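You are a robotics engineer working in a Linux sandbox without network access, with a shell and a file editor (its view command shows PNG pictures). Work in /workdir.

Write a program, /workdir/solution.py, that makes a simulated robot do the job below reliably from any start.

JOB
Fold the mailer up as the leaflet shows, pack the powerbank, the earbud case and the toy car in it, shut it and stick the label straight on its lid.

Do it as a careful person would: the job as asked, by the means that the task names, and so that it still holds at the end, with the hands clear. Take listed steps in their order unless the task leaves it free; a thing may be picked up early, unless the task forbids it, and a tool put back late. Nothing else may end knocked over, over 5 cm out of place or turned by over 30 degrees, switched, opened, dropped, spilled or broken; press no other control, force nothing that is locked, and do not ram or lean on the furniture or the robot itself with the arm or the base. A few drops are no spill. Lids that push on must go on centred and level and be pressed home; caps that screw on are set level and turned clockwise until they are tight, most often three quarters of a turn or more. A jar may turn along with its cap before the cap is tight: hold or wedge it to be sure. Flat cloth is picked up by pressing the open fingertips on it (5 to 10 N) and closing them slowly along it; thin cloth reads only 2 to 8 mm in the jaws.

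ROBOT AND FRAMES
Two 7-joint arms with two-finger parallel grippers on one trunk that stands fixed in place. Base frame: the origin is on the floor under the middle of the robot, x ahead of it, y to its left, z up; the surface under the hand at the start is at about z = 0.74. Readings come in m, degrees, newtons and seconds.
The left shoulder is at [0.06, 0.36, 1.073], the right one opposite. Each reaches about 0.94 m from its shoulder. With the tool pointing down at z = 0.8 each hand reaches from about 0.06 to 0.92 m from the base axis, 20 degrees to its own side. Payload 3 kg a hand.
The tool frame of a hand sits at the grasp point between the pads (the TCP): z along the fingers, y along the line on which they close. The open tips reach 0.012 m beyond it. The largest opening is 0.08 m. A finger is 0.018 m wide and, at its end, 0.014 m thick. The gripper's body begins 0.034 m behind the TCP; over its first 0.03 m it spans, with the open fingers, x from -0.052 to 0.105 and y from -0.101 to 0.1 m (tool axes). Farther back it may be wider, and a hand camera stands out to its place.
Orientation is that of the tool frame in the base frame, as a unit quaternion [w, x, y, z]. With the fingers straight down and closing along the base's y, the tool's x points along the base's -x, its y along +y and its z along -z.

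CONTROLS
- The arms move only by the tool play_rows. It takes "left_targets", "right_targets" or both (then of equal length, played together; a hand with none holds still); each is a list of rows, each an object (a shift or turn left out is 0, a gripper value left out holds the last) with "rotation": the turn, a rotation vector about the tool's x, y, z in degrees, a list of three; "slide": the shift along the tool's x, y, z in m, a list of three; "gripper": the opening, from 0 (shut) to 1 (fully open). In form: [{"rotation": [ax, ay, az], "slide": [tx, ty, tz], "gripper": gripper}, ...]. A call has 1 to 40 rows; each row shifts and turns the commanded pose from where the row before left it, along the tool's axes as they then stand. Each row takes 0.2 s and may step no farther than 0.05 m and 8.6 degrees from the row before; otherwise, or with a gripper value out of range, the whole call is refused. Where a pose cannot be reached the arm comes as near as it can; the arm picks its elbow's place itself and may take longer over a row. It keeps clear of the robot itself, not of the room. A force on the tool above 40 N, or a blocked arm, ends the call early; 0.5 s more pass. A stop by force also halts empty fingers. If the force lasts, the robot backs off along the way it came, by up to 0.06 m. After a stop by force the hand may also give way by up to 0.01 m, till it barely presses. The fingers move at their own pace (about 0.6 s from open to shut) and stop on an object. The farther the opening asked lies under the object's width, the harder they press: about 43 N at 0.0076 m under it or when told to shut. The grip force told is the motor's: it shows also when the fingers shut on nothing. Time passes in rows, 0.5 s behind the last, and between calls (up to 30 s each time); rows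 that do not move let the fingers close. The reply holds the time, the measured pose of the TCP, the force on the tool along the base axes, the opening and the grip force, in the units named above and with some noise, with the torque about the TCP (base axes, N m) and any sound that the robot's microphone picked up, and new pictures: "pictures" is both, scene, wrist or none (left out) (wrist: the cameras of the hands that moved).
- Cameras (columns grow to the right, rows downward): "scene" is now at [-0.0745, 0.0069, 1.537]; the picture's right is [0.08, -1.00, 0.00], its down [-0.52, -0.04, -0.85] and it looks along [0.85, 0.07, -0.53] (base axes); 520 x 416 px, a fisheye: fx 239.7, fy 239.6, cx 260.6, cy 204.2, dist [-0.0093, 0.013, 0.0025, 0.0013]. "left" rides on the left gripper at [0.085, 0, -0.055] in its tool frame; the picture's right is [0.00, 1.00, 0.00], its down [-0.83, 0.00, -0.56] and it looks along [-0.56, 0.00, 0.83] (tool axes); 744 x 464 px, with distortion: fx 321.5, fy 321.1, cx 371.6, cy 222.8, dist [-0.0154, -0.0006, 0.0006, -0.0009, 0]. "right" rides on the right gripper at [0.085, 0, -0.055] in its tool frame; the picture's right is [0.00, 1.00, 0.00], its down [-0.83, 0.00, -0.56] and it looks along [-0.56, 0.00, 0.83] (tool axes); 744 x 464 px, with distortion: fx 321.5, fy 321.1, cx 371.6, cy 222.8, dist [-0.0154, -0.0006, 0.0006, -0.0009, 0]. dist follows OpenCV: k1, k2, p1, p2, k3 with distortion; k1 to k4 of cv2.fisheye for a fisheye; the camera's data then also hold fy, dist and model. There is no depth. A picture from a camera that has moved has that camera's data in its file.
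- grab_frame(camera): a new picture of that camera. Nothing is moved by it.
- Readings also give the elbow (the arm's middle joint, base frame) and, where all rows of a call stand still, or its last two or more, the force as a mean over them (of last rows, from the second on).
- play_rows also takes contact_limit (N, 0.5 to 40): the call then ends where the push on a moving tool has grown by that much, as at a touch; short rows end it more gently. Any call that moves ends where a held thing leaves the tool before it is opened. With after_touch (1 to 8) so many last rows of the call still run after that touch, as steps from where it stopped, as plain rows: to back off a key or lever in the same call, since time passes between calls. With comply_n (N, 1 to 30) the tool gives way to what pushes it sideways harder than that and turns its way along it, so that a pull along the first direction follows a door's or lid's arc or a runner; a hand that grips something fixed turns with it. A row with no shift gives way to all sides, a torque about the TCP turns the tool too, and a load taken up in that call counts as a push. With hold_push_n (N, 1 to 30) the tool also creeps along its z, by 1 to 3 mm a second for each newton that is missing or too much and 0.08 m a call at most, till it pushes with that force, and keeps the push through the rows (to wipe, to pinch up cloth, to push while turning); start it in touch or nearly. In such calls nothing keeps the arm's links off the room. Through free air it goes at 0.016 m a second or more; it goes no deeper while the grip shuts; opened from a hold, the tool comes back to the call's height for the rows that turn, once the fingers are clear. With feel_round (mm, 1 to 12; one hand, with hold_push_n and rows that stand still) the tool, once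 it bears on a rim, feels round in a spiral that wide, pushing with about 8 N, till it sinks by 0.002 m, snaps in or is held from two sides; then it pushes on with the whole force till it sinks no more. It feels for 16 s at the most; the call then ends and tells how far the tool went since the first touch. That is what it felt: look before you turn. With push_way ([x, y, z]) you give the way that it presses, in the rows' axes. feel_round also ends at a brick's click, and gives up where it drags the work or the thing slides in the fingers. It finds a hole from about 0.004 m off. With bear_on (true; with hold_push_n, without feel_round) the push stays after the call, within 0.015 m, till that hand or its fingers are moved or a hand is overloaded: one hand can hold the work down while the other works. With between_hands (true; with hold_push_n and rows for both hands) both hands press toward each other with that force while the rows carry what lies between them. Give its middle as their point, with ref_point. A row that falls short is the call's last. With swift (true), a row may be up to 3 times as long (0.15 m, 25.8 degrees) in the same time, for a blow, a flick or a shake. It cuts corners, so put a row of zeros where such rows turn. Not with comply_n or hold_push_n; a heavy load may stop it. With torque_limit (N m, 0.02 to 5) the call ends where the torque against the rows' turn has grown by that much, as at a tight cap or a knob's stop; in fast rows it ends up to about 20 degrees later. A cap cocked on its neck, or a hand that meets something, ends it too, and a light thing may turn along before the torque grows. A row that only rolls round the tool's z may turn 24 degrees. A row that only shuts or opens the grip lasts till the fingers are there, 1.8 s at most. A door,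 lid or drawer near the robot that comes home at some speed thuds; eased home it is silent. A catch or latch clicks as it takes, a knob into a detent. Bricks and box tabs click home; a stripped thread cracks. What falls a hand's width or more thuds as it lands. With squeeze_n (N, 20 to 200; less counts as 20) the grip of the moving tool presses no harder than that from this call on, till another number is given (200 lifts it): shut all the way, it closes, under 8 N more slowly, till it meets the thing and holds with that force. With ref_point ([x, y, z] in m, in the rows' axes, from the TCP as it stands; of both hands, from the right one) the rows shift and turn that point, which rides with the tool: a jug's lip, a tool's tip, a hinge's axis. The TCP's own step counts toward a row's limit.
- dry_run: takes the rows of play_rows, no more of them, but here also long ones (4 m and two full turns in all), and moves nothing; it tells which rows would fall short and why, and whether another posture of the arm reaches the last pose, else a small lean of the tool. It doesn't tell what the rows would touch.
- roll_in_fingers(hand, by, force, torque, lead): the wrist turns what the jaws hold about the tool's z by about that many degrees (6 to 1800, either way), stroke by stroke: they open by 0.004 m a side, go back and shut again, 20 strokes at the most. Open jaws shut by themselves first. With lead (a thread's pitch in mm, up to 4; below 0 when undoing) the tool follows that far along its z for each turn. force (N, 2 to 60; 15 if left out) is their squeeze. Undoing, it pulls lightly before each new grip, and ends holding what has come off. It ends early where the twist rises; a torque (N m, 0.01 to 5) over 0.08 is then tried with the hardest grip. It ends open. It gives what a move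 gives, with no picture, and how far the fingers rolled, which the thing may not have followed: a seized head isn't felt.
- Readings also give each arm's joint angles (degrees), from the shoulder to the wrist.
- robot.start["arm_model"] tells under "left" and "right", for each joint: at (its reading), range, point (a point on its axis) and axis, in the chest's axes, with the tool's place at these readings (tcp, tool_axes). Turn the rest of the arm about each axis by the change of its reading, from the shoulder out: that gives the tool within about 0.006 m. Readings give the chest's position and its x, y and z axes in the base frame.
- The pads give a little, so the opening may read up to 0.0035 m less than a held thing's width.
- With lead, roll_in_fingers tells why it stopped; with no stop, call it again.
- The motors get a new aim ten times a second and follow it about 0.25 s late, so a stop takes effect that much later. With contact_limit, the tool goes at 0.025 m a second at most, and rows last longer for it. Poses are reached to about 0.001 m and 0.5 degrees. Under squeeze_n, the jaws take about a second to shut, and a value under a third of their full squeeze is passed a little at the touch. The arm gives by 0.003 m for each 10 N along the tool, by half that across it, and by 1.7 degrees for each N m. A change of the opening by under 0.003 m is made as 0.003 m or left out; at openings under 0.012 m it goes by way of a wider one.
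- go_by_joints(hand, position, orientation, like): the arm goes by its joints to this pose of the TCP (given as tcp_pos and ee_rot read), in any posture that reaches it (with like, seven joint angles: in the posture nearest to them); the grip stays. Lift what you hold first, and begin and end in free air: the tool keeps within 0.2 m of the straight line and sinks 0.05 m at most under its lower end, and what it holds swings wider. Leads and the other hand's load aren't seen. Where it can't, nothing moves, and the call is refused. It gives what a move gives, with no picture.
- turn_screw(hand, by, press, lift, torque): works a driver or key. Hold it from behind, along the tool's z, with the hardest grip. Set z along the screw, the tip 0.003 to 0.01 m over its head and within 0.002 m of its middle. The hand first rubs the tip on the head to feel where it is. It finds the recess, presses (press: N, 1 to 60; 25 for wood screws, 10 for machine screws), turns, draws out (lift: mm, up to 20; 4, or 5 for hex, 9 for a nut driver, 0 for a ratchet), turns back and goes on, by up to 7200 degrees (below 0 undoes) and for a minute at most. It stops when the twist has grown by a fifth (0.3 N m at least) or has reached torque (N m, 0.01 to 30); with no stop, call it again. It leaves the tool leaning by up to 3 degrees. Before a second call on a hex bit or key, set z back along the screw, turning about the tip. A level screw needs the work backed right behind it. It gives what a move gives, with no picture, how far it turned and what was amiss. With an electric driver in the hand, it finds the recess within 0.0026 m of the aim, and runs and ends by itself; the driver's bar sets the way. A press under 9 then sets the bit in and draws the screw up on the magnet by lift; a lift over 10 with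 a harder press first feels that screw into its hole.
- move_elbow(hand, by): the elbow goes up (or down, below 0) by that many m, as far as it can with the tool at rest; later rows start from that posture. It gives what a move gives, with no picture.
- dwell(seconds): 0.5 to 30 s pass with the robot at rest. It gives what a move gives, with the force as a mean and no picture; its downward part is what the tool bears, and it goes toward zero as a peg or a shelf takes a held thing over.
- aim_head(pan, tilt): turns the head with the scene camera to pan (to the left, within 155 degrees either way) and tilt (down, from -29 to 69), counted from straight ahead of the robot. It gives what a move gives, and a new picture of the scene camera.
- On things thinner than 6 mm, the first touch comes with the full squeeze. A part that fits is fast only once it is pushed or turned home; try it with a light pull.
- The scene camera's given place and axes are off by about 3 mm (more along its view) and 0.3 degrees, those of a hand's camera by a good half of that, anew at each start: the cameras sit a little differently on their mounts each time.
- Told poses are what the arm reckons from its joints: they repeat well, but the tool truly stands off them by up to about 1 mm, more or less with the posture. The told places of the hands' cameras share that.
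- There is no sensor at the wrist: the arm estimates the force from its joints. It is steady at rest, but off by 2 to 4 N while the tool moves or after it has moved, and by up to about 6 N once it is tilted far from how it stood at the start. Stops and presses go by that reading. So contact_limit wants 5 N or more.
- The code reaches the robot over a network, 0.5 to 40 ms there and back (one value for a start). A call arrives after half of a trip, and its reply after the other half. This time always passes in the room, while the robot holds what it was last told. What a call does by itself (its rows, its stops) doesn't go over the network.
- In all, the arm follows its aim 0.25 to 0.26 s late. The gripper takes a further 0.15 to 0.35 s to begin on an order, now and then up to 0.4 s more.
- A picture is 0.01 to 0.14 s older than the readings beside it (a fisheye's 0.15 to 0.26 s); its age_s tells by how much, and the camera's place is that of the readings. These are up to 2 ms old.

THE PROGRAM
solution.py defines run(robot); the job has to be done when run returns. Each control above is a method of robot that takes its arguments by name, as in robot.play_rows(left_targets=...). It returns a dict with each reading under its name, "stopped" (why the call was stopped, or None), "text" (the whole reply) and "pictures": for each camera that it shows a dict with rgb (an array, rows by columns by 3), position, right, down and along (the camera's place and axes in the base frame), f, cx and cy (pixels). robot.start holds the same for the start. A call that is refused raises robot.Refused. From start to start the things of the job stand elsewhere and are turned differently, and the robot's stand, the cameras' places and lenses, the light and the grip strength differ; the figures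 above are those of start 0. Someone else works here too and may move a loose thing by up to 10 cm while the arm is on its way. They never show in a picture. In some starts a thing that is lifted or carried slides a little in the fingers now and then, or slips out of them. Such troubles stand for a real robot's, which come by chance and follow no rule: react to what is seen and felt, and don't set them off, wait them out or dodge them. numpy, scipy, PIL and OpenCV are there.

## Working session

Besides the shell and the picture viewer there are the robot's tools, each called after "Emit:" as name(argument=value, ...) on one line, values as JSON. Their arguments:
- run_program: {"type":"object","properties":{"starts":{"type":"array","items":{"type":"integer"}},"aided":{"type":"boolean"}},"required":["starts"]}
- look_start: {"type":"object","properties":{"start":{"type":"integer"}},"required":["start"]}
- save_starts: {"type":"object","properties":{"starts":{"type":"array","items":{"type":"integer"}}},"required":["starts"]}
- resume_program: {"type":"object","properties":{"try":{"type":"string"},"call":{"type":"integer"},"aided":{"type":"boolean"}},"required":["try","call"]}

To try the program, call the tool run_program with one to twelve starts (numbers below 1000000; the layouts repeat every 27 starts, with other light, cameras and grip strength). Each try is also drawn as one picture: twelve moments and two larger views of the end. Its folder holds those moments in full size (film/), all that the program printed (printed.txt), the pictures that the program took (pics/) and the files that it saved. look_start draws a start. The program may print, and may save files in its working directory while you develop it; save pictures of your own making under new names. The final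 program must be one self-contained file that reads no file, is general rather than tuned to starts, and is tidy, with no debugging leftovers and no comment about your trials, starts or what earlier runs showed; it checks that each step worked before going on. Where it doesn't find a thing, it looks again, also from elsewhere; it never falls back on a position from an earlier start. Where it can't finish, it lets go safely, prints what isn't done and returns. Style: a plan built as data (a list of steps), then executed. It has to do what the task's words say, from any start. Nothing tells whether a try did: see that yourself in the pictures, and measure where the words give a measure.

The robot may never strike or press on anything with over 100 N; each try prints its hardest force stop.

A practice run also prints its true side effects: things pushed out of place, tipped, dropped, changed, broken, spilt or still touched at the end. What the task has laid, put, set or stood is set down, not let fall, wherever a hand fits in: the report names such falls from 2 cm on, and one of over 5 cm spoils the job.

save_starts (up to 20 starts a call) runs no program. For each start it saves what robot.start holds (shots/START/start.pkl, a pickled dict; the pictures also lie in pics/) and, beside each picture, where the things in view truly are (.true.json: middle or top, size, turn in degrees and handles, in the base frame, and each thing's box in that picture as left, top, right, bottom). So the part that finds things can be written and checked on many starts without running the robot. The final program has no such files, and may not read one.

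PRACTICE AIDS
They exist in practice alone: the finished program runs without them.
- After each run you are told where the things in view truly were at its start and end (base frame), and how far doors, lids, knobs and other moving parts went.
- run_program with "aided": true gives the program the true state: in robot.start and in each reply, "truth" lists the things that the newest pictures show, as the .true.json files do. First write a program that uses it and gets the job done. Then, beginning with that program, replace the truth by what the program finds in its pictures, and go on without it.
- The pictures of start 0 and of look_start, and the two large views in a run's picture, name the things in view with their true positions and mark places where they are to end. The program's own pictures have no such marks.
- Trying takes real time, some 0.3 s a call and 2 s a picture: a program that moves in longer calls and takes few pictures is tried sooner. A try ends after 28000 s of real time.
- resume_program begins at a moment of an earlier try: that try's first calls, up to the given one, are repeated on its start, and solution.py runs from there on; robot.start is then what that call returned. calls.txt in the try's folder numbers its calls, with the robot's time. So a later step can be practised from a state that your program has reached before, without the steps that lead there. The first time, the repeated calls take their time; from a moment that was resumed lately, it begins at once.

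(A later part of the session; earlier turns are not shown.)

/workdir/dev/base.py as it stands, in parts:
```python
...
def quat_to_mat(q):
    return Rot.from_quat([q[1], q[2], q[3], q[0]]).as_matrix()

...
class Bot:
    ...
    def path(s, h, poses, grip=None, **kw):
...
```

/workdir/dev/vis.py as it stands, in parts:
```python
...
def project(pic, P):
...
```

```bash
cd /workdir; d=$(ls -d runs/* | tail -1); grep -v -e elbow -e chest -e 'head pan' -e torque $d/printed.txt | cut -c1-330; ls $d/pics
```

```text
clock: 6.6
left_tcp_pos: [0.4995, 0.0293, 0.9898]
left_ee_rot: [0.334, 0.624, 0.624, -0.331]
left_ft_force: [-0.3, 0.4, -1.9]
left_width: 0.0799
left_grip_force: 0.0
left_joint angles: [6.0, 3.4, 21.3, 135.6, 82.9, 46.8, -127.8]
right_tcp_pos: [0.5001, -0.1195, 0.9002]
right_ee_rot: [0.0, 0.0, 1.0, 0.0]
right_ft_force: [0.5, 0.5, -0.1]
right_width: 0.04
right_grip_force: 0.1
right_joint angles: [15.6, 8.2, 12.9, 137.0, -3.2, 35.1, 30.9]
left joints allow a turn about the tool's z of: [80.0, -240.0]
clock: 9.5
left_tcp_pos: [0.4998, 0.0298, 0.9896]
left_ee_rot: [0.332, 0.624, 0.625, -0.332]
left_ft_force: [-0.3, 1.0, -1.7]
left_width: 0.0799
left_grip_force: 0.1
left_joint angles: [6.0, 3.4, 21.3, 135.5, 82.7, 46.8, -127.6]
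right_tcp_pos: [0.5001, -0.1192, 0.9001]
right_ee_rot: [0.001, 0.708, -0.706, 0.0]
right_ft_force: [-0.2, -0.1, -1.3]
right_width: 0.04
right_grip_force: 0.1
right_joint angles: [7.6, 8.6, 20.7, 136.8, -5.4, 35.3, -57.7]
right joints allow a turn about the tool's z of: [180.0, -190.0]
STOP stopped in row 7 (left hand): the force on the tool changed by as much as was asked; the commanded pose now lies on the row's line, as far along as the tool got
clock: 23.4
left_tcp_pos: [0.6213, -0.0274, 0.7553]
left_ee_rot: [-0.001, 1.0, 0.01, 0.002]
left_ft_force: [0.1, -0.9, -1.6]
left_width: 0.0
left_grip_force: 32.1
left_joint angles: [-1.0, 62.0, 43.2, 89.5, -52.1, 50.3, -116.7]
right_tcp_pos: [0.5001, -0.1496, 0.9303]
right_ee_rot: [-0.002, 0.001, 1.0, 0.001]
right_ft_force: [0.9, 0.7, -1.5]
right_width: 0.0
right_grip_force: 32.7
right_joint angles: [12.2, 2.5, 13.3, 138.8, -0.6, 38.9, 26.1]
left joints allow a turn about the tool's z of: [90.0, -50.0]
stopped in row 7 (left hand): the force on the tool changed by as much as was asked; the commanded pose now lies on the row's line, as far along as the tool got
clock: 24.7
left_tcp_pos: [0.6218, -0.0278, 0.7551]
left_ee_rot: [0.0, 1.0, 0.01, 0.003]
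left_ft_force: [-1.9, 0.6, 11.4]
left_mean force: [-2.63, 1.34, 10.64]
left_still pressing with: 12
left_width: 0.0
left_grip_force: 32.4
left_joint angles: [-0.9, 62.0, 43.1, 89.5, -52.1, 50.1, -116.7]
right_tcp_pos: [0.4998, -0.1496, 0.9304]
right_ee_rot: [-0.002, 0.002, 1.0, 0.001]
right_ft_force: [0.9, 0.7, -1.5]
right_mean force: [0.94, 0.69, -1.5]
right_width: 0.0
right_grip_force: 32.0
right_joint angles: [12.2, 2.5, 13.3, 138.8, -0.6, 38.9, 26.1]
left joints allow a turn about the tool's z of: [90.0, -50.0]
clock: 30.2
left_tcp_pos: [0.6218, -0.0278, 0.7551]
left_ee_rot: [0.0, 1.0, 0.01, 0.003]
left_ft_force: [-1.8, 0.4, 11.3]
left_still pressing with: 12
left_width: 0.0
left_grip_force: 32.4
left_joint angles: [-0.9, 62.0, 43.1, 89.5, -52.1, 50.0, -116.7]
right_tcp_pos: [0.4925, -0.1431, 0.913]
right_ee_rot: [-0.002, 0.001, 1.0, 0.001]
right_ft_force: [1.4, -0.1, -0.3]
right_width: 0.0
right_grip_force: 32.8
right_joint angles: [-43.7, 11.9, 69.1, 139.5, -18.0, 37.7, 39.6]
right joints allow a turn about the tool's z of: [10.0, -150.0]
[ 93.8 -85.9 177.2] [1.7, 0.7, -0.5] [-19.4  46.1  15.1] [-2.0, 0.6, 11.7] 31.0 29
[ 93.4 -83.2 177.6] [0.5, -0.2, -1.1] [-19.4  46.1  15.1] [-2.0, 0.6, 11.6] 31.7 30
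[ 93.6 -83.3 177.4] [0.5, -0.2, -1.0] [-19.4  46.1  15.1] [-1.7, 0.4, 11.3] 32.4 31
[ 93.6 -83.3 177.4] [0.5, -0.3, -1.1] [-19.4  46.1  15.1] [-1.8, 0.4, 11.4] 33.1 32
[ 93.6 -83.3 177.4] [0.5, -0.2, -1.0] [-19.4  46.1  15.1] [-1.8, 0.4, 11.4] 33.8 33
[ 93.6 -83.3 177.4] [0.5, -0.3, -1.1] [-19.4  46.1  15.1] [-1.7, 0.4, 11.2] 34.5 34
[ 94.  -83.6 182.6] [-0.3, -1.3, 0.6] [-19.4  46.1  15.1] [-1.9, 0.4, 11.1] 35.5 35
 t=35.5 {'back wall': 0.0, 'left back ear': 0.0, 'left outer wall': 0.0, 'lid': -0.0, 'front wall': 0.0, 'right back ear': 0.0, 'left wall top': -0.0, 'right outer wall': 0.0, 'left lid wing': 0.0, 'left front ear': 0.0} [[0.576, -0.049, 0.741], -89.0, 0]
[ 94.3 -82.6 187.5] [1.7, 0.7, -2.1] [-19.4  46.1  15.1] [-1.4, 0.1, 10.7] 36.4 37
 t=36.4 {'back wall': 0.0, 'left back ear': 0.0, 'left outer wall': 0.0, 'lid': -0.0, 'front wall': 0.0, 'right back ear': 0.0, 'left wall top': -0.0, 'right outer wall': 0.0, 'left lid wing': 0.0, 'left front ear': 0.0} [[0.576, -0.049, 0.741], -89.0, 0]
[ 94.  -79.5 198. ] [0.8, 1.8, -0.2] [-19.4  46.1  15.1] [-2.5, 1.3, 12.4] 37.5 39
 t=37.5 {'back wall': 0.0, 'left back ear': 0.0, 'left outer wall': 0.0, 'lid': -0.0, 'front wall': 0.0, 'right back ear': 0.0, 'left wall top': -0.0, 'right outer wall': 0.0, 'left lid wing': 0.0, 'left front ear': 0.0} [[0.576, -0.049, 0.741], -89.0, 0]
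[ 94.3 -75.  207.2] [1.7, 0.3, -1.2] [-19.4  46.1  15.1] [-2.8, 1.3, 13.5] 38.7 42
 t=38.7 {'back wall': 0.0, 'left back ear': 0.0, 'left outer wall': 0.0, 'lid': -0.0, 'front wall': 0.0, 'right back ear': 0.0, 'left wall top': -0.0, 'right outer wall': 0.0, 'left lid wing': 0.0, 'left front ear': 0.0} [[0.576, -0.049, 0.741], -89.0, 0]
[ 93.6 -68.9 216.5] [0.3, 0.8, -1.0] [-19.2  46.3  15.2] [-2.1, 0.6, 11.6] 39.8 44
 t=39.8 {'back wall': 0.0, 'left back ear': 0.0, 'left outer wall': 0.0, 'lid': -0.0, 'front wall': 0.0, 'right back ear': 0.0, 'left wall top': -0.0, 'right outer wall': 0.0, 'left lid wing': 0.0, 'left front ear': 0.0} [[0.576, -0.049, 0.741], -89.0, 0]
[ 94.2 -61.6 223.2] [0.9, 0.9, -0.6] [-19.2  46.3  15.2] [-2.1, 0.8, 11.7] 41.0 46
 t=41.0 {'back wall': 0.0, 'left back ear': 0.0, 'left outer wall': 0.0, 'lid': -0.0, 'front wall': 0.0, 'right back ear': 0.0, 'left wall top': -0.0, 'right outer wall': 0.0, 'left lid wing': 0.0, 'left front ear': 0.0} [[0.576, -0.049, 0.741], -89.0, 0]
[  93.5 -105.   224.6] [0.6, -0.4, -1.4] [-19.2  46.3  15.2] [-2.8, 1.2, 13.7] 42.5 49
 t=42.5 {'back wall': 0.0, 'left back ear': 0.0, 'left outer wall': 0.0, 'lid': -0.0, 'front wall': 0.0, 'right back ear': 0.0, 'left wall top': -0.0, 'right outer wall': 0.0, 'left lid wing': 0.0, 'left front ear': 0.0} [[0.576, -0.049, 0.741], -89.0, 0]
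[  93.4 -104.8  224.6] [0.6, -0.5, -1.4] [-19.2  46.3  15.2] [-1.8, 0.4, 11.5] 53.0 62
 t=53.0 {'back wall': 0.0, 'left back ear': 0.0, 'left outer wall': 0.0, 'lid': -0.0, 'front wall': 0.0, 'right back ear': 0.0, 'left wall top': -0.0, 'right outer wall': 0.0, 'left lid wing': 0.0, 'left front ear': 0.0} [[0.576, -0.049, 0.741], -89.0, 0]
000_left.json
000_left.png
000_right.json
000_right.png
000_scene.json
000_scene.png
005_left.json
005_left.png
007_left.json
007_left.png
010_left.json
010_left.png
030_right.json
030_right.png
033_right.json
033_right.png
035_right.json
035_right.png
037_right.json
037_right.png
039_right.json
039_right.png
041_right.json
041_right.png
044_right.json
044_right.png
047_right.json
047_right.png
```

```bash
cd /workdir; python3 -c "
import cv2,numpy as np
d='runs/004_start2/pics/'
ims=[cv2.imread(d+n+'.png')[::-1,::-1] for n in ['005_left','007_left','010_left','030_right']]
cv2.imwrite('v/a.png',np.vstack([np.hstack(ims[:2]),np.hstack(ims[2:])]))
"
```

```text
(no output)
```

View /workdir/v/a.png

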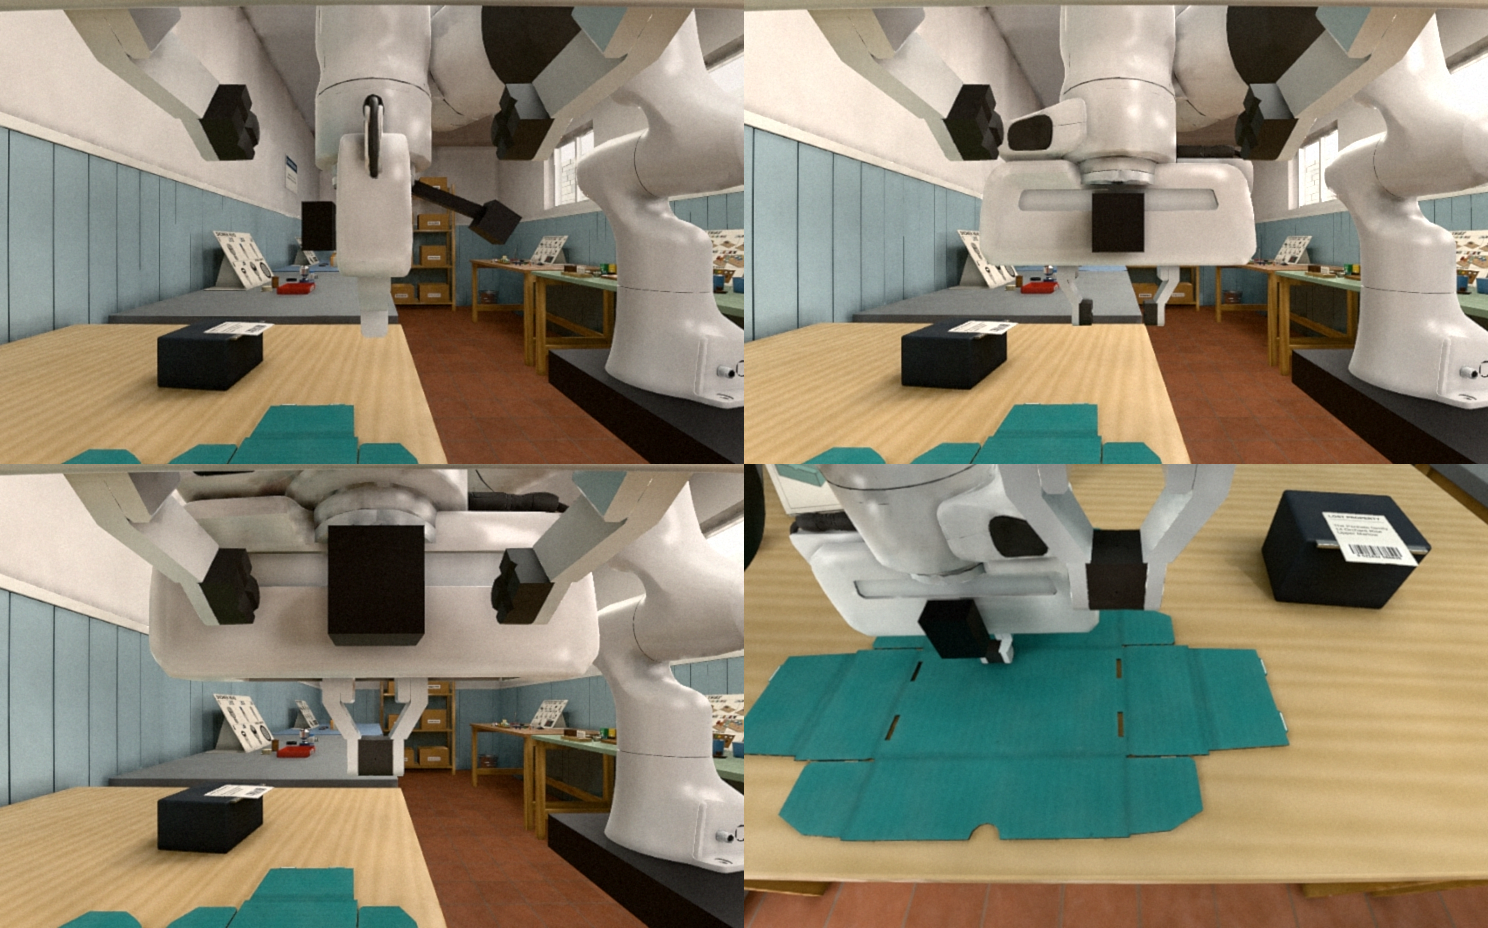

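```bash
cd /workdir; python3 -c "
import sys; sys.path.insert(0,'dev')
from vis import *
from base import *
outs=[]
for n,ax,rng,res in [('h1',0,(-0.07,0.125,-0.21,0.03),0.0004),('h2',1,(-0.125,0.125,-0.21,0.03),0.0004),('h3',1,(-0.03,0.03,-0.044,0.016),0.0001)]:
    r=pickle.load(open(f'runs/004_start2/{n}.pkl','rb')); pic=r['pictures']['left']
    p={'h1':[0.5001,-0.1195,0.9002],'h2':[0.5001,-0.1192,0.9001],'h3':[0.5,-0.03,0.93]}[n]
    R=quat_to_mat([0,0,1,0] if n=='h1' else [0,0.7071,-0.7071,0])
    A,B=np.meshgrid(np.arange(rng[0],rng[1],res),np.arange(600)*res+rng[2])
    P=p+A[...,None]*R[:,ax]+B[...,None]*R[:,2]
    if n=='h3': P=P-0.009*R[:,0]
    m=project(pic,P).astype(np.float32)
    o=cv2.remap(pic['rgb'][...,::-1].copy(),m[...,0],m[...,1],cv2.INTER_CUBIC)
    st=20 if n!='h3' else 5
    for a in range(-120,130,st):
        for b in range(-200,30,st):
            x=int((a/1000-rng[0])/res); y=int((b/1000-rng[2])/res)
            cv2.circle(o,(x,y),1,(0,0,255),-1)
            cv2.putText(o,str(a),(x-10,595),0,0.35,(0,0,255),1); cv2.putText(o,str(b),(0,y),0,0.35,(0,0,255),1)
    outs.append(o)
cv2.imwrite('v/a.png',np.hstack(outs))
"
```

```text
(no output)
```

View /workdir/v/a.png

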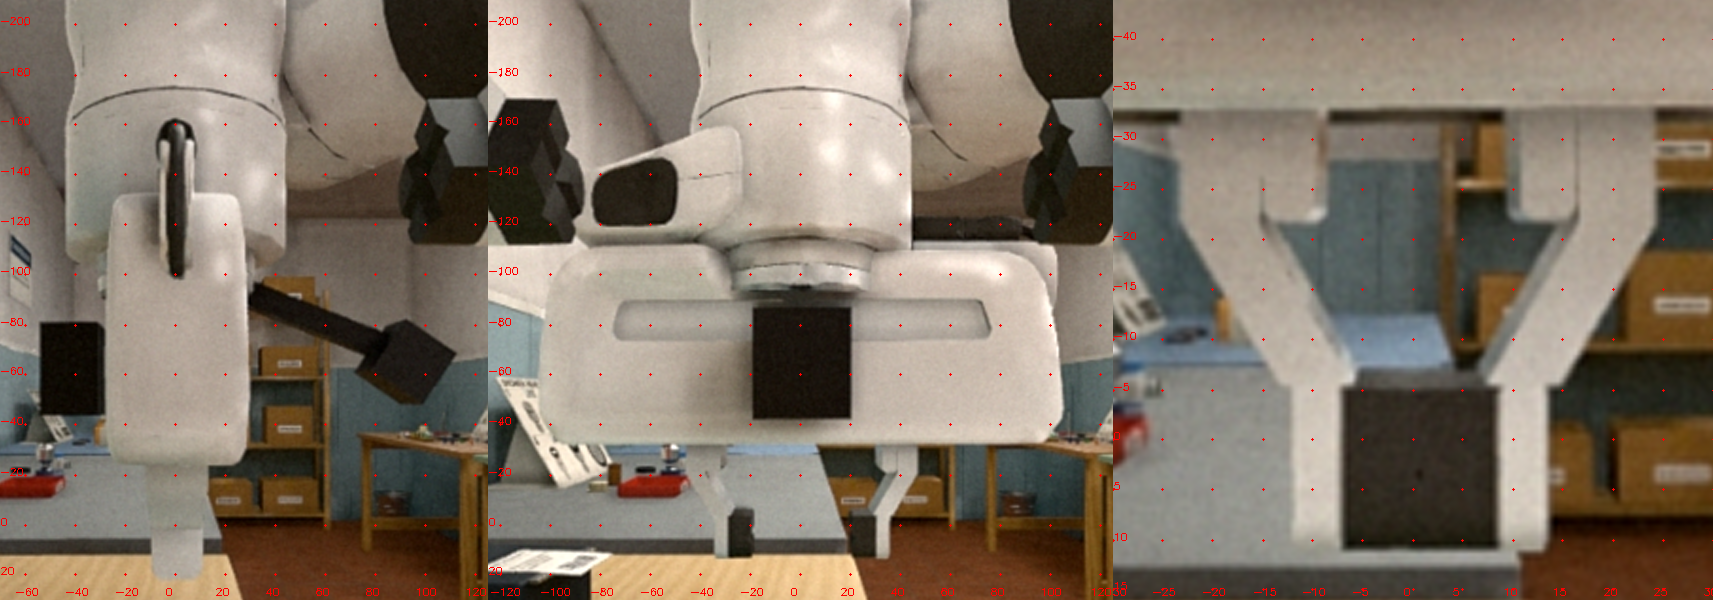

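```bash
cd /workdir; cat > dev/base.py <<'EOF'
import numpy as np
import cv2
import pickle
from scipy.spatial.transform import Rotation as Rot

def log(*a):
    with open('log.txt', 'a') as f: print(*a, file=f)

def unit(v):
    v = np.asarray(v, float)
    return v / np.linalg.norm(v)

def quat_to_mat(q):
    return Rot.from_quat([q[1], q[2], q[3], q[0]]).as_matrix()

def mat_to_quat(R):
    x, y, z, w = Rot.from_matrix(R).as_quat()
    return [float(w), float(x), float(y), float(z)]

def rot(axis, deg):
    return Rot.from_rotvec(unit(axis) * np.radians(deg)).as_matrix()

def sind(a): return np.sin(np.radians(a))
def cosd(a): return np.cos(np.radians(a))
X, Y, Z = np.eye(3)
DOWN = np.diag([-1.0, 1.0, -1.0])
L, R_ = 'left', 'right'

def extra(r):
    skip = ('clock', 'left_tcp', 'left_ee', 'left_ft', 'left_w', 'left_g', 'left_j', 'left_el', 'left joints', 'right_tcp', 'right_ee', 'right_ft', 'right_w', 'right_g', 'right_j', 'right_el', 'right joints', 'chest', 'head pan', 'left_mean', 'right_mean', 'left_still', 'right_still')
    return [l for l in r['text'].split('\n') if not l.startswith(skip)]

class Bot:
    def __init__(s, robot):
        s.r = robot
        s.last = robot.start
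        if 'left_tcp_pos' not in s.last: s.last = robot.dwell(seconds=0.5)
        s.cmd = {h: s.pose(h) for h in ('left', 'right')}
        s.F = None
    def pose(s, h):
        return np.array(s.last[h + '_tcp_pos'], float), quat_to_mat(s.last[h + '_ee_rot'])
    def rows(s, start, poses, grip=None):
        out = []
        p, R = start
        for pz in poses:
            q, S = pz[:2]
            row = {'slide': (R.T @ (q - p)).tolist(), 'rotation': Rot.from_matrix(R.T @ S).as_rotvec(degrees=True).tolist()}
            if grip is not None: row['gripper'] = grip
            if len(pz) > 2 and pz[2] is not None: row['gripper'] = float(np.clip(pz[2], 0, 1))
            out.append(row)
            p, R = q, S
        return out
    def line(s, a, b, step=0.04, turn=8):
        rv = Rot.from_matrix(a[1].T @ b[1]).as_rotvec()
        n = max(1, int(np.ceil(max(np.linalg.norm(b[0] - a[0]) / step, np.degrees(np.linalg.norm(rv)) / turn))))
        return [(a[0] + (b[0] - a[0]) * k / n, a[1] @ Rot.from_rotvec(rv * k / n).as_matrix()) + tuple(b[2:]) for k in range(1, n + 1)]
    def play(s, paths, grip=None, **kw):
        n = len(next(iter(paths.values())))
        for i in range(0, n, 40):
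            args = {h + '_targets': s.rows(s.cmd[h], P[i:i + 40], grip) for h, P in paths.items()}
            s.last = s.r.play_rows(**args, **kw)
            e = extra(s.last)
            if e: log('  !', e)
            bad = s.last['stopped'] or any('short' in l or 'reach' in l for l in e) or 'hold_push_n' in kw
            for h, P in paths.items():
                s.cmd[h] = s.pose(h) if bad else P[i:i + 40][-1][:2]
            if bad and 'hold_push_n' not in kw: break
        return s.last
    def move(s, h, p, R=None, grip=None, step=0.04, turn=8, **kw):
        a = s.cmd[h]
        b = (np.array(p, float), a[1] if R is None else R)
        return s.play({h: s.line(a, b, step, turn)}, grip, **kw)
    def path(s, h, poses, grip=None, step=0.04, turn=8, **kw):
        a = s.cmd[h]; full = []
        for b in poses:
            b = (np.array(b[0], float),) + tuple(b[1:])
            full += s.line(a, b, step, turn); a = b
        return s.play({h: full}, grip, **kw)
    def grip(s, h, g, **kw):
        return s.play({h: [s.cmd[h]]}, g, **kw)
    def joints(s, h, p, R, like=None):
        s.last = s.r.go_by_joints(hand=h, position=[float(x) for x in p], orientation=mat_to_quat(R), **({'like': like} if like else {}))
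        e = extra(s.last)
        if e: log('  !', e)
        s.cmd[h] = (np.array(p), R)
    def press(s, h, n=12, **kw):
        s.play({h: [s.cmd[h]] * 4}, hold_push_n=n, bear_on=True, **kw)
    def st(s, tag=''):
        log(tag, 't=%.1f' % s.last['clock'], *['%s %s f%s w%.1f' % (h[0].upper(), s.F.loc(s.last[h + '_tcp_pos']), (s.F.R.T @ s.last[h + '_ft_force']).round(1), s.last[h + '_width'] * 1000) for h in (L, R_)])
    def truth(s, cam='scene', tag=''):
        r = s.r.grab_frame(camera=cam)
        T = {t['name']: t for t in r['truth']}
        log(tag, 't=%.1f' % s.last['clock'], {n[7:]: t['now'] for n, t in sorted(T.items()) if abs(t.get('now', 0)) > 0.5}, [T['mailer'][k] for k in ('centre', 'yaw', 'tilt')] if 'mailer' in T else '')
        return T

class Fr:
    def __init__(s, c, yaw, z=0.74):
        s.o = np.array([c[0], c[1], z]); s.R = rot(Z, yaw)
    def p(s, u, v, w): return s.o + s.R @ np.array([u, v, w]) / 1000
    def loc(s, p): return (s.R.T @ (np.array(p) - s.o) * 1000).round(1)
    def tool(s, z, x):
        z = unit(z); x = np.array(x, float); x = unit(x - z * (x @ z))
        return s.R @ np.stack([x, np.cross(z, x), z], 1)
EOF
cat > dev/e2.py <<'EOF'
def run(robot):
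    b = Bot(robot)
    T = {t['name']: t for t in robot.start['truth']}
    F = b.F = Fr(T['mailer']['centre'], T['mailer']['yaw'])
    b.move(R_, [0.5, -0.3, 0.93], DOWN, grip=0)
    b.move(L, F.p(-85, 30, 120), F.tool([0.3, 0, -1], [-1, 0, 0]), grip=0)
    b.move(L, F.p(-85, 30, 22))
    r = b.move(L, F.p(-85, 30, 10), step=0.002, contact_limit=6)
    b.press(L, 12); b.st()
    R = F.tool([0, 0, -1], [0, -1, 0])
    u = 85
    b.move(R_, F.p(u, -138, 60), R)
    b.move(R_, F.p(u, -138, 18), R)
    for w in (14, 13, 12, 11, 10, 12.5):
        b.move(R_, F.p(u, -138, w)); b.st(w)
    for v in (-133, -132, -131, -130, -129):
        b.move(R_, F.p(u, v, 12.5)); b.st(v)
    for a in (5, 10, 20, 30, 40, 50):
        b.move(R_, F.p(u, -59 - 9 - 61 * cosd(a), 12.5 + 61 * sind(a)), step=0.004); b.st(a)
        b.truth('right')
    b.move(R_, F.p(u, -150, 60), step=0.01); b.st()
    b.truth('right')
    b.last = robot.dwell(seconds=10)
    b.truth('right')
EOF
cat dev/base.py dev/e2.py > solution.py; cat > last <<'EOF'
#!/bin/bash
d=$(ls -d /workdir/runs/* | tail -1); echo $d; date; cat $d/log.txt $d/printed.txt 2>/dev/null| cut -c1-${1:-300}
EOF
chmod +x last
```

```text
(no output)
```

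Emit:
run_program(starts=[2], aided=true)

```text
start 2: the program ran to its end; ended at 39 s after 34 calls; force stops 0; side effects: post box is still touched; picture: runs/005_start2/film.png
truly, at the start (base frame, m): mailer middle [0.576, -0.048, 0.741], turned -89.0 degrees; powerbank middle [0.841, 0.239, 0.75], turned 125.0 degrees; mailer inside top [0.58, -0.048, 0.743], turned -89.0 degrees; earbud case middle [0.83, 0.375, 0.751], turned -156.0 degrees; toy car middle [0.583, 0.295, 0.752], turned 51.0 degrees; label middle [0.713, -0.383, 0.815], turned -96.0 degrees; mailer right inner wall middle [0.579, -0.252, 0.741], turned to 0.0 degrees (shut 90.0, open 0.0); mailer right wall top middle [0.578, -0.218, 0.741], turned to 0.0 degrees (shut 90.0, open 0.0); mailer right outer wall middle [0.578, -0.183, 0.741], turned to -0.0 degrees (shut 90.0, open 0.0); mailer right front ear middle [0.489, -0.176, 0.741], turned to -0.0 degrees (shut 90.0, open 0.0); mailer left inner wall middle [0.572, 0.156, 0.741], turned to 0.0 degrees (shut 90.0, open 0.0); mailer right back ear middle [0.667, -0.173, 0.741], turned to 0.0 degrees (shut 90.0, open 0.0); mailer left wall top middle [0.573, 0.122, 0.741], turned to 0.0 degrees (shut 90.0, open 0.0); mailer left outer wall middle [0.573, 0.087, 0.741], turned to -0.0 degrees (shut 90.0, open 0.0); label feeder middle [0.752, -0.387, 0.777], turned -96.0 degrees; mailer left back ear middle [0.663, 0.079, 0.741], turned to 0.0 degrees (shut 90.0, open 0.0)
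truly, at the end (base frame, m): mailer middle [0.577, -0.049, 0.741], turned -89.0 degrees; powerbank middle [0.841, 0.239, 0.75], turned 125.0 degrees; mailer inside top [0.581, -0.049, 0.743], turned -89.0 degrees; earbud case middle [0.83, 0.375, 0.751], turned -156.0 degrees; toy car middle [0.583, 0.295, 0.752], turned 51.0 degrees; mailer left outer wall middle [0.574, 0.086, 0.742], turned to 0.0 degrees (shut 90.0, open 0.0); mailer left back ear middle [0.664, 0.079, 0.742], turned to 0.0 degrees (shut 90.0, open 0.0); mailer left wall top middle [0.574, 0.121, 0.742], turned to -0.0 degrees (shut 90.0, open 0.0); mailer right front ear middle [0.49, -0.177, 0.742], turned to 0.0 degrees (shut 90.0, open 0.0); mailer back wall middle [0.668, -0.047, 0.741], turned to 0.0 degrees (shut 90.0, open 0.0); mailer front wall middle [0.487, -0.051, 0.742], turned to 0.1 degrees (shut 90.0, open 0.0); mailer left inner wall middle [0.573, 0.155, 0.742], turned to -0.0 degrees (shut 90.0, open 0.0); mailer left front ear middle [0.485, 0.075, 0.742], turned to 0.0 degrees (shut 90.0, open 0.0); mailer left lid wing middle [0.755, 0.07, 0.742], turned to 0.0 degrees (shut 90.0, open 0.0); mailer right outer wall middle [0.58, -0.184, 0.742], turned to 0.0 degrees (shut 90.0, open 0.0); mailer lid middle [0.756, -0.046, 0.741], turned to -0.0 degrees (shut 90.0, open 0.0)
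truly, parts that move: mailer right inner wall turns from 90 (shut) to 0 (open) degrees: 0 at the start, 0 to 0 on the way, -0 at the end; mailer right wall top turns from 90 (shut) to 0 (open) degrees: 0 at the start, 0 to 0 on the way, -0 at the end; mailer right outer wall turns from 90 (shut) to 0 (open) degrees: -0 at the start, -0 to -0 on the way, 0 at the end; mailer right front ear turns from 90 (shut) to 0 (open) degrees: -0 at the start, -0 to -0 on the way, 0 at the end; mailer left inner wall turns from 90 (shut) to 0 (open) degrees: 0 at the start, 0 to 0 on the way, -0 at the end; mailer right back ear turns from 90 (shut) to 0 (open) degrees: 0 at the start, 0 to 0 on the way, 0 at the end; mailer left wall top turns from 90 (shut) to 0 (open) degrees: 0 at the start, 0 to 0 on the way, -0 at the end; mailer left outer wall turns from 90 (shut) to 0 (open) degrees: -0 at the start, -0 to -0 on the way, 0 at the end
```

```bash
cd /workdir; ./last
```

```text
/workdir/runs/005_start2
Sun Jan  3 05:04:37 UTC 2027
  ! ["stopped in row 7 (left hand): the force on the tool changed by as much as was asked; the commanded pose now lies on the row's line, as far along as the tool got"]
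 t=8.5 L [-83.9  31.2  17. ] f[-3.9 -2.3 11.4] w0.0 R [250.5 -80.6 190.5] f[-1.1  0.5 -0.1] w0.0
14 t=12.6 L [-83.8  31.3  17. ] f[-3.3 -1.5 10.7] w0.0 R [  85.3 -138.2   14.5] f[-1.5  1.8 -0.4] w0.0
13 t=13.3 L [-83.8  31.3  17. ] f[-3.3 -1.9 11.1] w0.0 R [  85.6 -138.5   13.6] f[-1.   0.7  1.5] w0.0
12 t=14.0 L [-83.8  31.3  17. ] f[-3.5 -2.1 11.3] w0.0 R [  85.6 -138.8   12.7] f[-0.7  0.7  0.7] w0.0
11 t=15.5 L [-83.8  31.3  17. ] f[-3.4 -2.  11.3] w0.0 R [  85.3 -137.8   12.2] f[1.2 0.9 3.4] w0.0
10 t=16.2 L [-83.8  31.3  17. ] f[-3.5 -1.9 11.2] w0.0 R [  85.2 -137.8   12.2] f[0.4 2.7 5.6] w0.0
12.5 t=17.1 L [-83.8  31.3  17. ] f[-3.4 -1.9 11.4] w0.0 R [  84.7 -139.    12.4] f[-0.6  1.4  0.2] w0.0
-133 t=17.8 L [-83.8  31.3  17. ] f[-3.6 -2.1 11.6] w0.0 R [  84.9 -133.7   12.7] f[0.6 1.1 0.7] w0.0
-132 t=18.5 L [-83.8  31.3  17. ] f[-3.4 -2.  11.4] w0.0 R [  84.8 -132.9   12.7] f[0.7 1.4 0.6] w0.0
-131 t=19.2 L [-83.8  31.3  17. ] f[-3.4 -1.9 11.3] w0.0 R [  84.7 -132.2   12.8] f[ 0.4  1.3 -0.4] w0.0
-130 t=19.9 L [-83.8  31.3  17. ] f[-3.4 -1.7 11.1] w0.0 R [  84.7 -130.7   13.1] f[ 0.6  0.7 -0.4] w0.0
-129 t=20.7 L [-83.7  31.4  17. ] f[-3.2 -1.6 11.1] w0.0 R [  84.8 -130.3   13.2] f[ 0.3 -0.1 -0.2] w0.0
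5 t=21.6 L [-83.6  31.5  17. ] f[-2.8 -1.3 10.4] w0.0 R [  84.8 -129.7   18.1] f[-0.7  0.8 -0.5] w0.0
 t=21.6 {} [[0.577, -0.049, 0.741], -89.0, 0]
10 t=22.5 L [-83.6  31.5  17. ] f[-2.9 -1.1 10.8] w0.0 R [  84.9 -128.7   23.7] f[ 0.4 -0.7  0. ] w0.0
 t=22.5 {} [[0.577, -0.049, 0.741], -89.0, 0]
20 t=23.7 L [-83.6  31.5  17. ] f[-2.8 -1.2 10.6] w0.0 R [  84.8 -126.2   33.7] f[ 0.3  1.3 -0.3] w0.0
 t=23.7 {} [[0.577, -0.049, 0.741], -89.0, 0]
30 t=24.8 L [-83.6  31.5  17. ] f[-2.9 -1.2 10.9] w0.0 R [  85.  -121.6   43. ] f[-0.5  0.1 -0.2] w0.0
 t=24.8 {} [[0.577, -0.049, 0.741], -89.0, 0]
40 t=25.9 L [-83.6  31.5  17. ] f[-2.9 -1.4 11.1] w0.0 R [  85.3 -115.7   51.6] f[0.7 0.8 0.4] w0.0
 t=25.9 {} [[0.577, -0.049, 0.741], -89.0, 0]
50 t=27.1 L [-83.6  31.5  17. ] f[-3.2 -1.3 10.8] w0.0 R [  84.6 -107.7   59.8] f[-0.6  1.7  0.5] w0.0
 t=27.1 {} [[0.577, -0.049, 0.741], -89.0, 0]
 t=28.6 L [-83.6  31.5  17. ] f[-3.  -1.2 11. ] w0.0 R [  84.5 -151.6   60.3] f[ 0.8  1.1 -1.2] w0.0
 t=28.6 {} [[0.577, -0.049, 0.741], -89.0, 0]
 t=39.2 {} [[0.577, -0.049, 0.741], -89.0, 0]
```

```bash
cd /workdir; cat > dev/e2.py <<'EOF'
def run(robot):
    b = Bot(robot)
    T = {t['name']: t for t in robot.start['truth']}
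    F = b.F = Fr(T['mailer']['centre'], T['mailer']['yaw'])
    b.move(R_, [0.5, -0.3, 0.93], DOWN, grip=0)
    b.move(L, F.p(-85, 30, 120), F.tool([0.3, 0, -1], [-1, 0, 0]), grip=0)
    b.move(L, F.p(-85, 30, 22))
    r = b.move(L, F.p(-85, 30, 10), step=0.002, contact_limit=6)
    b.press(L, 20); b.st()
    # right inner wall, pushed along u
    R = F.tool([0, 0, -1], [1, 0, 0])
    v = 5
    b.move(R_, F.p(255, v, 60), R)
    b.move(R_, F.p(255, v, 12.2), R)
    for u in (246, 244, 242, 240):
        b.move(R_, F.p(u, v, 12.2)); b.st(u)
    for a in (5, 15, 30, 45):
        b.move(R_, F.p(173 + 9 + 58 * cosd(a), v, 12.2 + 58 * sind(a)), step=0.004); b.st(a)
        b.truth('right')
    b.move(R_, F.p(280, v, 60), step=0.01); b.st()
    b.truth('right')
    b.last = robot.dwell(seconds=10)
    b.truth('right')
    b.move(R_, F.p(280, v, 160))
    R = F.tool([0, 0, -1], [0, -1, 0])
    u = 60
    b.move(R_, F.p(u, -138, 160), R)
    b.move(R_, F.p(u, -138, 12.2), R)
    for v in (-131, -129, -127):
        b.move(R_, F.p(u, v, 12.2)); b.st(v)
    for a in (5, 15, 30, 45):
        b.move(R_, F.p(u, -59 - 9 - 59 * cosd(a), 12.2 + 59 * sind(a)), step=0.004); b.st(a)
        b.truth('right')
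    b.move(R_, F.p(u, -150, 60), step=0.01); b.st()
    b.truth('right')
    b.last = robot.dwell(seconds=10)
    b.truth('right')
EOF
cat dev/base.py dev/e2.py > solution.py
```

```text
(no output)
```

Emit:
run_program(starts=[2], aided=true)

```text
start 2: the program ran to its end; ended at 58 s after 41 calls; force stops 0; side effects: post box is still touched; picture: runs/006_start2/film.png
truly, at the start (base frame, m): mailer middle [0.576, -0.048, 0.741], turned -89.0 degrees; powerbank middle [0.841, 0.239, 0.75], turned 125.0 degrees; mailer inside top [0.58, -0.048, 0.743], turned -89.0 degrees; earbud case middle [0.83, 0.375, 0.751], turned -156.0 degrees; toy car middle [0.583, 0.295, 0.752], turned 51.0 degrees; label middle [0.713, -0.383, 0.815], turned -96.0 degrees; mailer right inner wall middle [0.579, -0.252, 0.741], turned to 0.0 degrees (shut 90.0, open 0.0); mailer right wall top middle [0.578, -0.218, 0.741], turned to 0.0 degrees (shut 90.0, open 0.0); mailer right outer wall middle [0.578, -0.183, 0.741], turned to -0.0 degrees (shut 90.0, open 0.0); mailer right front ear middle [0.489, -0.176, 0.741], turned to -0.0 degrees (shut 90.0, open 0.0); mailer left inner wall middle [0.572, 0.156, 0.741], turned to 0.0 degrees (shut 90.0, open 0.0); mailer right back ear middle [0.667, -0.173, 0.741], turned to 0.0 degrees (shut 90.0, open 0.0); mailer left wall top middle [0.573, 0.122, 0.741], turned to 0.0 degrees (shut 90.0, open 0.0); mailer left outer wall middle [0.573, 0.087, 0.741], turned to -0.0 degrees (shut 90.0, open 0.0); label feeder middle [0.752, -0.387, 0.777], turned -96.0 degrees; mailer left back ear middle [0.663, 0.079, 0.741], turned to 0.0 degrees (shut 90.0, open 0.0)
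truly, at the end (base frame, m): mailer middle [0.579, -0.051, 0.741], turned -88.0 degrees; powerbank middle [0.841, 0.239, 0.75], turned 125.0 degrees; mailer inside top [0.583, -0.051, 0.743], turned -88.0 degrees; earbud case middle [0.83, 0.375, 0.751], turned -156.0 degrees; toy car middle [0.583, 0.295, 0.752], turned 51.0 degrees; mailer left outer wall middle [0.575, 0.084, 0.742], turned to 0.0 degrees (shut 90.0, open 0.0); mailer left back ear middle [0.665, 0.078, 0.742], turned to 0.0 degrees (shut 90.0, open 0.0); mailer left wall top middle [0.574, 0.119, 0.742], turned to -0.0 degrees (shut 90.0, open 0.0); mailer front wall middle [0.489, -0.053, 0.742], turned to 1.3 degrees (shut 90.0, open 0.0); mailer back wall middle [0.67, -0.048, 0.741], turned to 0.0 degrees (shut 90.0, open 0.0); mailer right front ear middle [0.493, -0.179, 0.742], turned to 0.0 degrees (shut 90.0, open 0.0); mailer left inner wall middle [0.573, 0.153, 0.742], turned to -0.0 degrees (shut 90.0, open 0.0); mailer left front ear middle [0.486, 0.073, 0.742], turned to 0.0 degrees (shut 90.0, open 0.0); mailer left lid wing middle [0.756, 0.07, 0.742], turned to 0.0 degrees (shut 90.0, open 0.0); mailer lid middle [0.758, -0.046, 0.741], turned to -0.0 degrees (shut 90.0, open 0.0); mailer right outer wall middle [0.583, -0.186, 0.742], turned to 0.0 degrees (shut 90.0, open 0.0)
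truly, parts that move: mailer right inner wall turns from 90 (shut) to 0 (open) degrees: 0 at the start, 0 to 1.5 on the way, 0.9 at the end; mailer right wall top turns from 90 (shut) to 0 (open) degrees: 0 at the start, 0 to 1.5 on the way, 0.7 at the end; mailer right outer wall turns from 90 (shut) to 0 (open) degrees: -0 at the start, -0 to 0.6 on the way, 0 at the end; mailer right front ear turns from 90 (shut) to 0 (open) degrees: -0 at the start, -0 to -0 on the way, 0 at the end; mailer left inner wall turns from 90 (shut) to 0 (open) degrees: 0 at the start, 0 to 0 on the way, -0 at the end; mailer right back ear turns from 90 (shut) to 0 (open) degrees: 0 at the start, 0 to 0 on the way, 0 at the end; mailer left wall top turns from 90 (shut) to 0 (open) degrees: 0 at the start, 0 to 0 on the way, -0 at the end; mailer left outer wall turns from 90 (shut) to 0 (open) degrees: -0 at the start, -0 to -0 on the way, 0 at the end
```

```bash
cd /workdir; ./last
```

```text
/workdir/runs/006_start2
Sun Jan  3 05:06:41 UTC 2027
  ! ["stopped in row 5 (left hand): the force on the tool changed by as much as was asked; the commanded pose now lies on the row's line, as far along as the tool got"]
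 t=8.3 L [-83.3  31.7  16.9] f[-7.2 -5.1 20.3] w0.0 R [250.1 -80.8 190.9] f[-0.2  0.6  0.1] w0.0
246 t=12.8 L [-83.2  31.7  16.9] f[-4.3 -2.1 18.4] w0.0 R [245.4   3.6  12.6] f[-0.3  0.9  0.1] w0.0
244 t=13.5 L [-83.2  31.7  16.9] f[-5.3 -2.7 19.3] w0.0 R [244.4   4.3  13.5] f[2.9 1.2 0.6] w0.0
242 t=14.2 L [-83.2  31.7  16.9] f[-5.2 -2.5 19.2] w0.0 R [244.4   4.3  13.3] f[6.5 0.2 2.1] w0.0
240 t=14.9 L [-83.2  31.7  16.9] f[-5.4 -2.7 19.2] w0.0 R [244.3   4.1  13.3] f[10.3  0.2  0.7] w0.0
5 t=15.9 L [-83.3  31.7  16.9] f[-5.5 -2.5 18.9] w0.0 R [244.    3.5  17.9] f[ 9.   0.1 -0.9] w0.0
 t=15.9 {'right inner wall': 1.5, 'right outer wall': 0.6, 'right wall top': 1.5} [[0.577, -0.05, 0.741], -89.0, 0]
15 t=17.0 L [-83.4  31.8  16.9] f[-5.1 -2.2 18.9] w0.0 R [237.6   4.3  27.5] f[ 0.1  1.4 -1.2] w0.0
 t=17.0 {'right inner wall': 0.9, 'right wall top': 0.7} [[0.577, -0.05, 0.741], -89.0, 0]
30 t=18.4 L [-83.3  31.8  16.9] f[-5.  -1.9 18.4] w0.0 R [231.8   4.5  42. ] f[-0.1  2.8 -1.4] w0.0
 t=18.4 {'right inner wall': 0.9, 'right wall top': 0.7} [[0.577, -0.05, 0.741], -89.0, 0]
45 t=19.7 L [-83.3  31.8  16.9] f[-4.9 -2.2 18.7] w0.0 R [222.5   4.2  54. ] f[-0.3  0.7 -1.1] w0.0
 t=19.7 {'right inner wall': 0.9, 'right wall top': 0.7} [[0.577, -0.05, 0.741], -89.0, 0]
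 t=21.4 L [-83.3  31.8  16.9] f[-5.3 -2.3 19. ] w0.0 R [279.1   4.4  60.9] f[-0.8  0.7  0.5] w0.0
 t=21.4 {'right inner wall': 0.9, 'right wall top': 0.7} [[0.577, -0.05, 0.741], -89.0, 0]
 t=32.0 {'right inner wall': 0.9, 'right wall top': 0.7} [[0.577, -0.05, 0.741], -89.0, 0]
-131 t=39.0 L [-83.   32.   16.9] f[-5.7 -3.  19.2] w0.0 R [  59.5 -131.3   12.9] f[ 0.   0.9 -1.1] w0.0
-129 t=39.7 L [-83.   32.1  16.9] f[-5.1 -2.6 18.9] w0.0 R [  59.6 -129.8   12.3] f[-0.3 -1.  -0.5] w0.0
-127 t=40.4 L [-82.9  32.4  17.1] f[-4.7 -2.2 18.9] w0.0 R [  60.1 -128.6   12.6] f[-0.1 -2.  -0.4] w0.0
5 t=42.0 L [-82.7  32.4  17.1] f[-3.9 -1.2 18.2] w0.0 R [  60.  -127.9   18.2] f[-0.1  0.  -0.4] w0.0
 t=42.0 {'front wall': 1.3} [[0.579, -0.051, 0.741], -88.0, 0]
15 t=43.2 L [-82.7  32.5  17.1] f[-4.1 -1.6 19. ] w0.0 R [  60.2 -125.8   28.8] f[-0.4  1.9 -1.1] w0.0
 t=43.2 {'front wall': 1.3} [[0.579, -0.051, 0.741], -88.0, 0]
30 t=44.5 L [-82.7  32.5  17.1] f[-4.2 -1.5 18.8] w0.0 R [  59.9 -120.2   42.3] f[ 0.8  1.3 -0.7] w0.0
 t=44.5 {'front wall': 1.3} [[0.579, -0.051, 0.741], -88.0, 0]
45 t=46.0 L [-82.7  32.5  17.1] f[-4.2 -1.7 19.2] w0.0 R [  59.8 -110.8   55.1] f[-1.2  1.1 -1.4] w0.0
 t=46.0 {'front wall': 1.3} [[0.579, -0.051, 0.741], -88.0, 0]
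 t=47.6 L [-82.7  32.5  17.1] f[-4.3 -1.  18.3] w0.0 R [  60.1 -151.6   61.3] f[-0.7  0.2 -0.2] w0.0
 t=47.6 {'front wall': 1.3} [[0.579, -0.051, 0.741], -88.0, 0]
 t=58.1 {'front wall': 1.3} [[0.579, -0.051, 0.741], -88.0, 0]
```

```bash
cd /workdir; cat > dev/e2.py <<'EOF'
def run(robot):
    b = Bot(robot)
    T = {t['name']: t for t in robot.start['truth']}
    F = b.F = Fr(T['mailer']['centre'], T['mailer']['yaw'])
    b.move(R_, [0.4, -0.3, 0.93], DOWN, grip=0)
    b.move(L, F.p(0, 150, 120), F.tool([0, 0, -1], [0, -1, 0]), grip=1)
    b.move(L, F.p(0, 150, 20))
    r = b.move(L, F.p(0, 150, 10), step=0.002, contact_limit=6)
    b.press(L, 20); b.st()
    u = 25
    D = F.tool([0, 0, -1], [0, -1, 0])
    def attempt(name, R, pt, g, over=3.5, down=-1.5):
        log('---', name)
        off = R @ np.array(pt) / 1000
        P = lambda v, w: F.p(u, v, w) - off
        b.move(R_, P(-135, 40), R, grip=g)
        b.move(R_, P(-128, down)); b.st()
        b.move(R_, P(-122 + over, down), step=0.003); b.st()
        r = 63 - over
        b.path(R_, [(P(-59 - r * cosd(a), r * sind(a)), R) for a in (2, 4, 6)], step=0.003); b.st()
        b.path(R_, [(P(-59 - r * cosd(a), r * sind(a)), R) for a in (10, 15, 20)], step=0.003); b.st()
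        b.truth('right')
        b.path(R_, [(P(-135, 20), R), (P(-135, 50), R)])
        b.move(R_, F.p(u, -110, 50), D, grip=0)
        b.truth('right')
        b.move(R_, F.p(u, -110, 13.5), step=0.01)
        b.move(R_, F.p(u, -110, 50))
        b.truth('right')
    attempt('x vertical', D, [-9, 0, 12], 0)
    attempt('x toward', F.tool([0, -0.12, -1], [0, -1, 0]), [-9, 0, 12], 0)
    attempt('y outer', F.tool([0, 0, -1], [1, 0, 0]), [0, -13, 12], 0)
    attempt('y inner', F.tool([0, 0.06, -1], [1, 0, 0]), [0, 40, 12], 1, down=-0.7)
EOF
cat dev/base.py dev/e2.py > solution.py
```

```text
(no output)
```

Emit:
run_program(starts=[2], aided=true)

```text
start 2: the program ran to its end; ended at 58 s after 53 calls; force stops 5, the hardest at 78 N; side effects: none; picture: runs/007_start2/film.png
truly, at the start (base frame, m): mailer middle [0.576, -0.048, 0.741], turned -89.0 degrees; powerbank middle [0.841, 0.239, 0.75], turned 125.0 degrees; mailer inside top [0.58, -0.048, 0.743], turned -89.0 degrees; earbud case middle [0.83, 0.375, 0.751], turned -156.0 degrees; toy car middle [0.583, 0.295, 0.752], turned 51.0 degrees; label middle [0.713, -0.383, 0.815], turned -96.0 degrees; mailer right inner wall middle [0.579, -0.252, 0.741], turned to 0.0 degrees (shut 90.0, open 0.0); mailer right wall top middle [0.578, -0.218, 0.741], turned to 0.0 degrees (shut 90.0, open 0.0); mailer right outer wall middle [0.578, -0.183, 0.741], turned to -0.0 degrees (shut 90.0, open 0.0); mailer right front ear middle [0.489, -0.176, 0.741], turned to -0.0 degrees (shut 90.0, open 0.0); mailer left inner wall middle [0.572, 0.156, 0.741], turned to 0.0 degrees (shut 90.0, open 0.0); mailer right back ear middle [0.667, -0.173, 0.741], turned to 0.0 degrees (shut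 90.0, open 0.0); mailer left wall top middle [0.573, 0.122, 0.741], turned to 0.0 degrees (shut 90.0, open 0.0); mailer left outer wall middle [0.573, 0.087, 0.741], turned to -0.0 degrees (shut 90.0, open 0.0); label feeder middle [0.752, -0.387, 0.777], turned -96.0 degrees; mailer left back ear middle [0.663, 0.079, 0.741], turned to 0.0 degrees (shut 90.0, open 0.0)
truly, at the end (base frame, m): mailer middle [0.583, -0.05, 0.742], turned -89.0 degrees; powerbank middle [0.841, 0.239, 0.75], turned 125.0 degrees; mailer inside top [0.587, -0.05, 0.743], turned -89.0 degrees; earbud case middle [0.83, 0.375, 0.751], turned -156.0 degrees; toy car middle [0.583, 0.295, 0.752], turned 51.0 degrees; label middle [0.713, -0.383, 0.815], turned -96.0 degrees; mailer lid middle [0.763, -0.047, 0.741], turned to 0.0 degrees (shut 90.0, open 0.0); mailer back wall middle [0.674, -0.049, 0.742], turned to 0.0 degrees (shut 90.0, open 0.0); mailer front wall middle [0.493, -0.051, 0.742], turned to -0.0 degrees (shut 90.0, open 0.0); mailer right front ear middle [0.496, -0.177, 0.742], turned to 0.0 degrees (shut 90.0, open 0.0); mailer left lid wing middle [0.762, 0.068, 0.742], turned to 0.1 degrees (shut 90.0, open 0.0); mailer tuck flap middle [0.848, -0.046, 0.742], turned to 0.0 degrees (shut 90.0, open 0.0); mailer right lid wing middle [0.765, -0.163, 0.742], turned to 0.0 degrees (shut 90.0, open 0.0); mailer left back ear middle [0.671, 0.078, 0.742], turned to 0.0 degrees (shut 90.0, open 0.0); mailer right back ear middle [0.674, -0.175, 0.742], turned to 0.0 degrees (shut 90.0, open 0.0); mailer left front ear middle [0.492, 0.075, 0.742], turned to 0.0 degrees (shut 90.0, open 0.0)
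truly, parts that move: mailer right inner wall turns from 90 (shut) to 0 (open) degrees: 0 at the start, 0 to 0 on the way, 0 at the end; mailer right wall top turns from 90 (shut) to 0 (open) degrees: 0 at the start, 0 to 0 on the way, 0 at the end; mailer right outer wall turns from 90 (shut) to 0 (open) degrees: -0 at the start, -0 to -0 on the way, 0 at the end; mailer right front ear turns from 90 (shut) to 0 (open) degrees: -0 at the start, -0 to -0 on the way, 0 at the end; mailer left inner wall turns from 90 (shut) to 0 (open) degrees: 0 at the start, 0 to 0 on the way, 0 at the end; mailer right back ear turns from 90 (shut) to 0 (open) degrees: 0 at the start, 0 to 0 on the way, 0 at the end; mailer left wall top turns from 90 (shut) to 0 (open) degrees: 0 at the start, 0 to 0 on the way, -0 at the end; mailer left outer wall turns from 90 (shut) to 0 (open) degrees: -0 at the start, -0 to -0 on the way, 0 at the end
```

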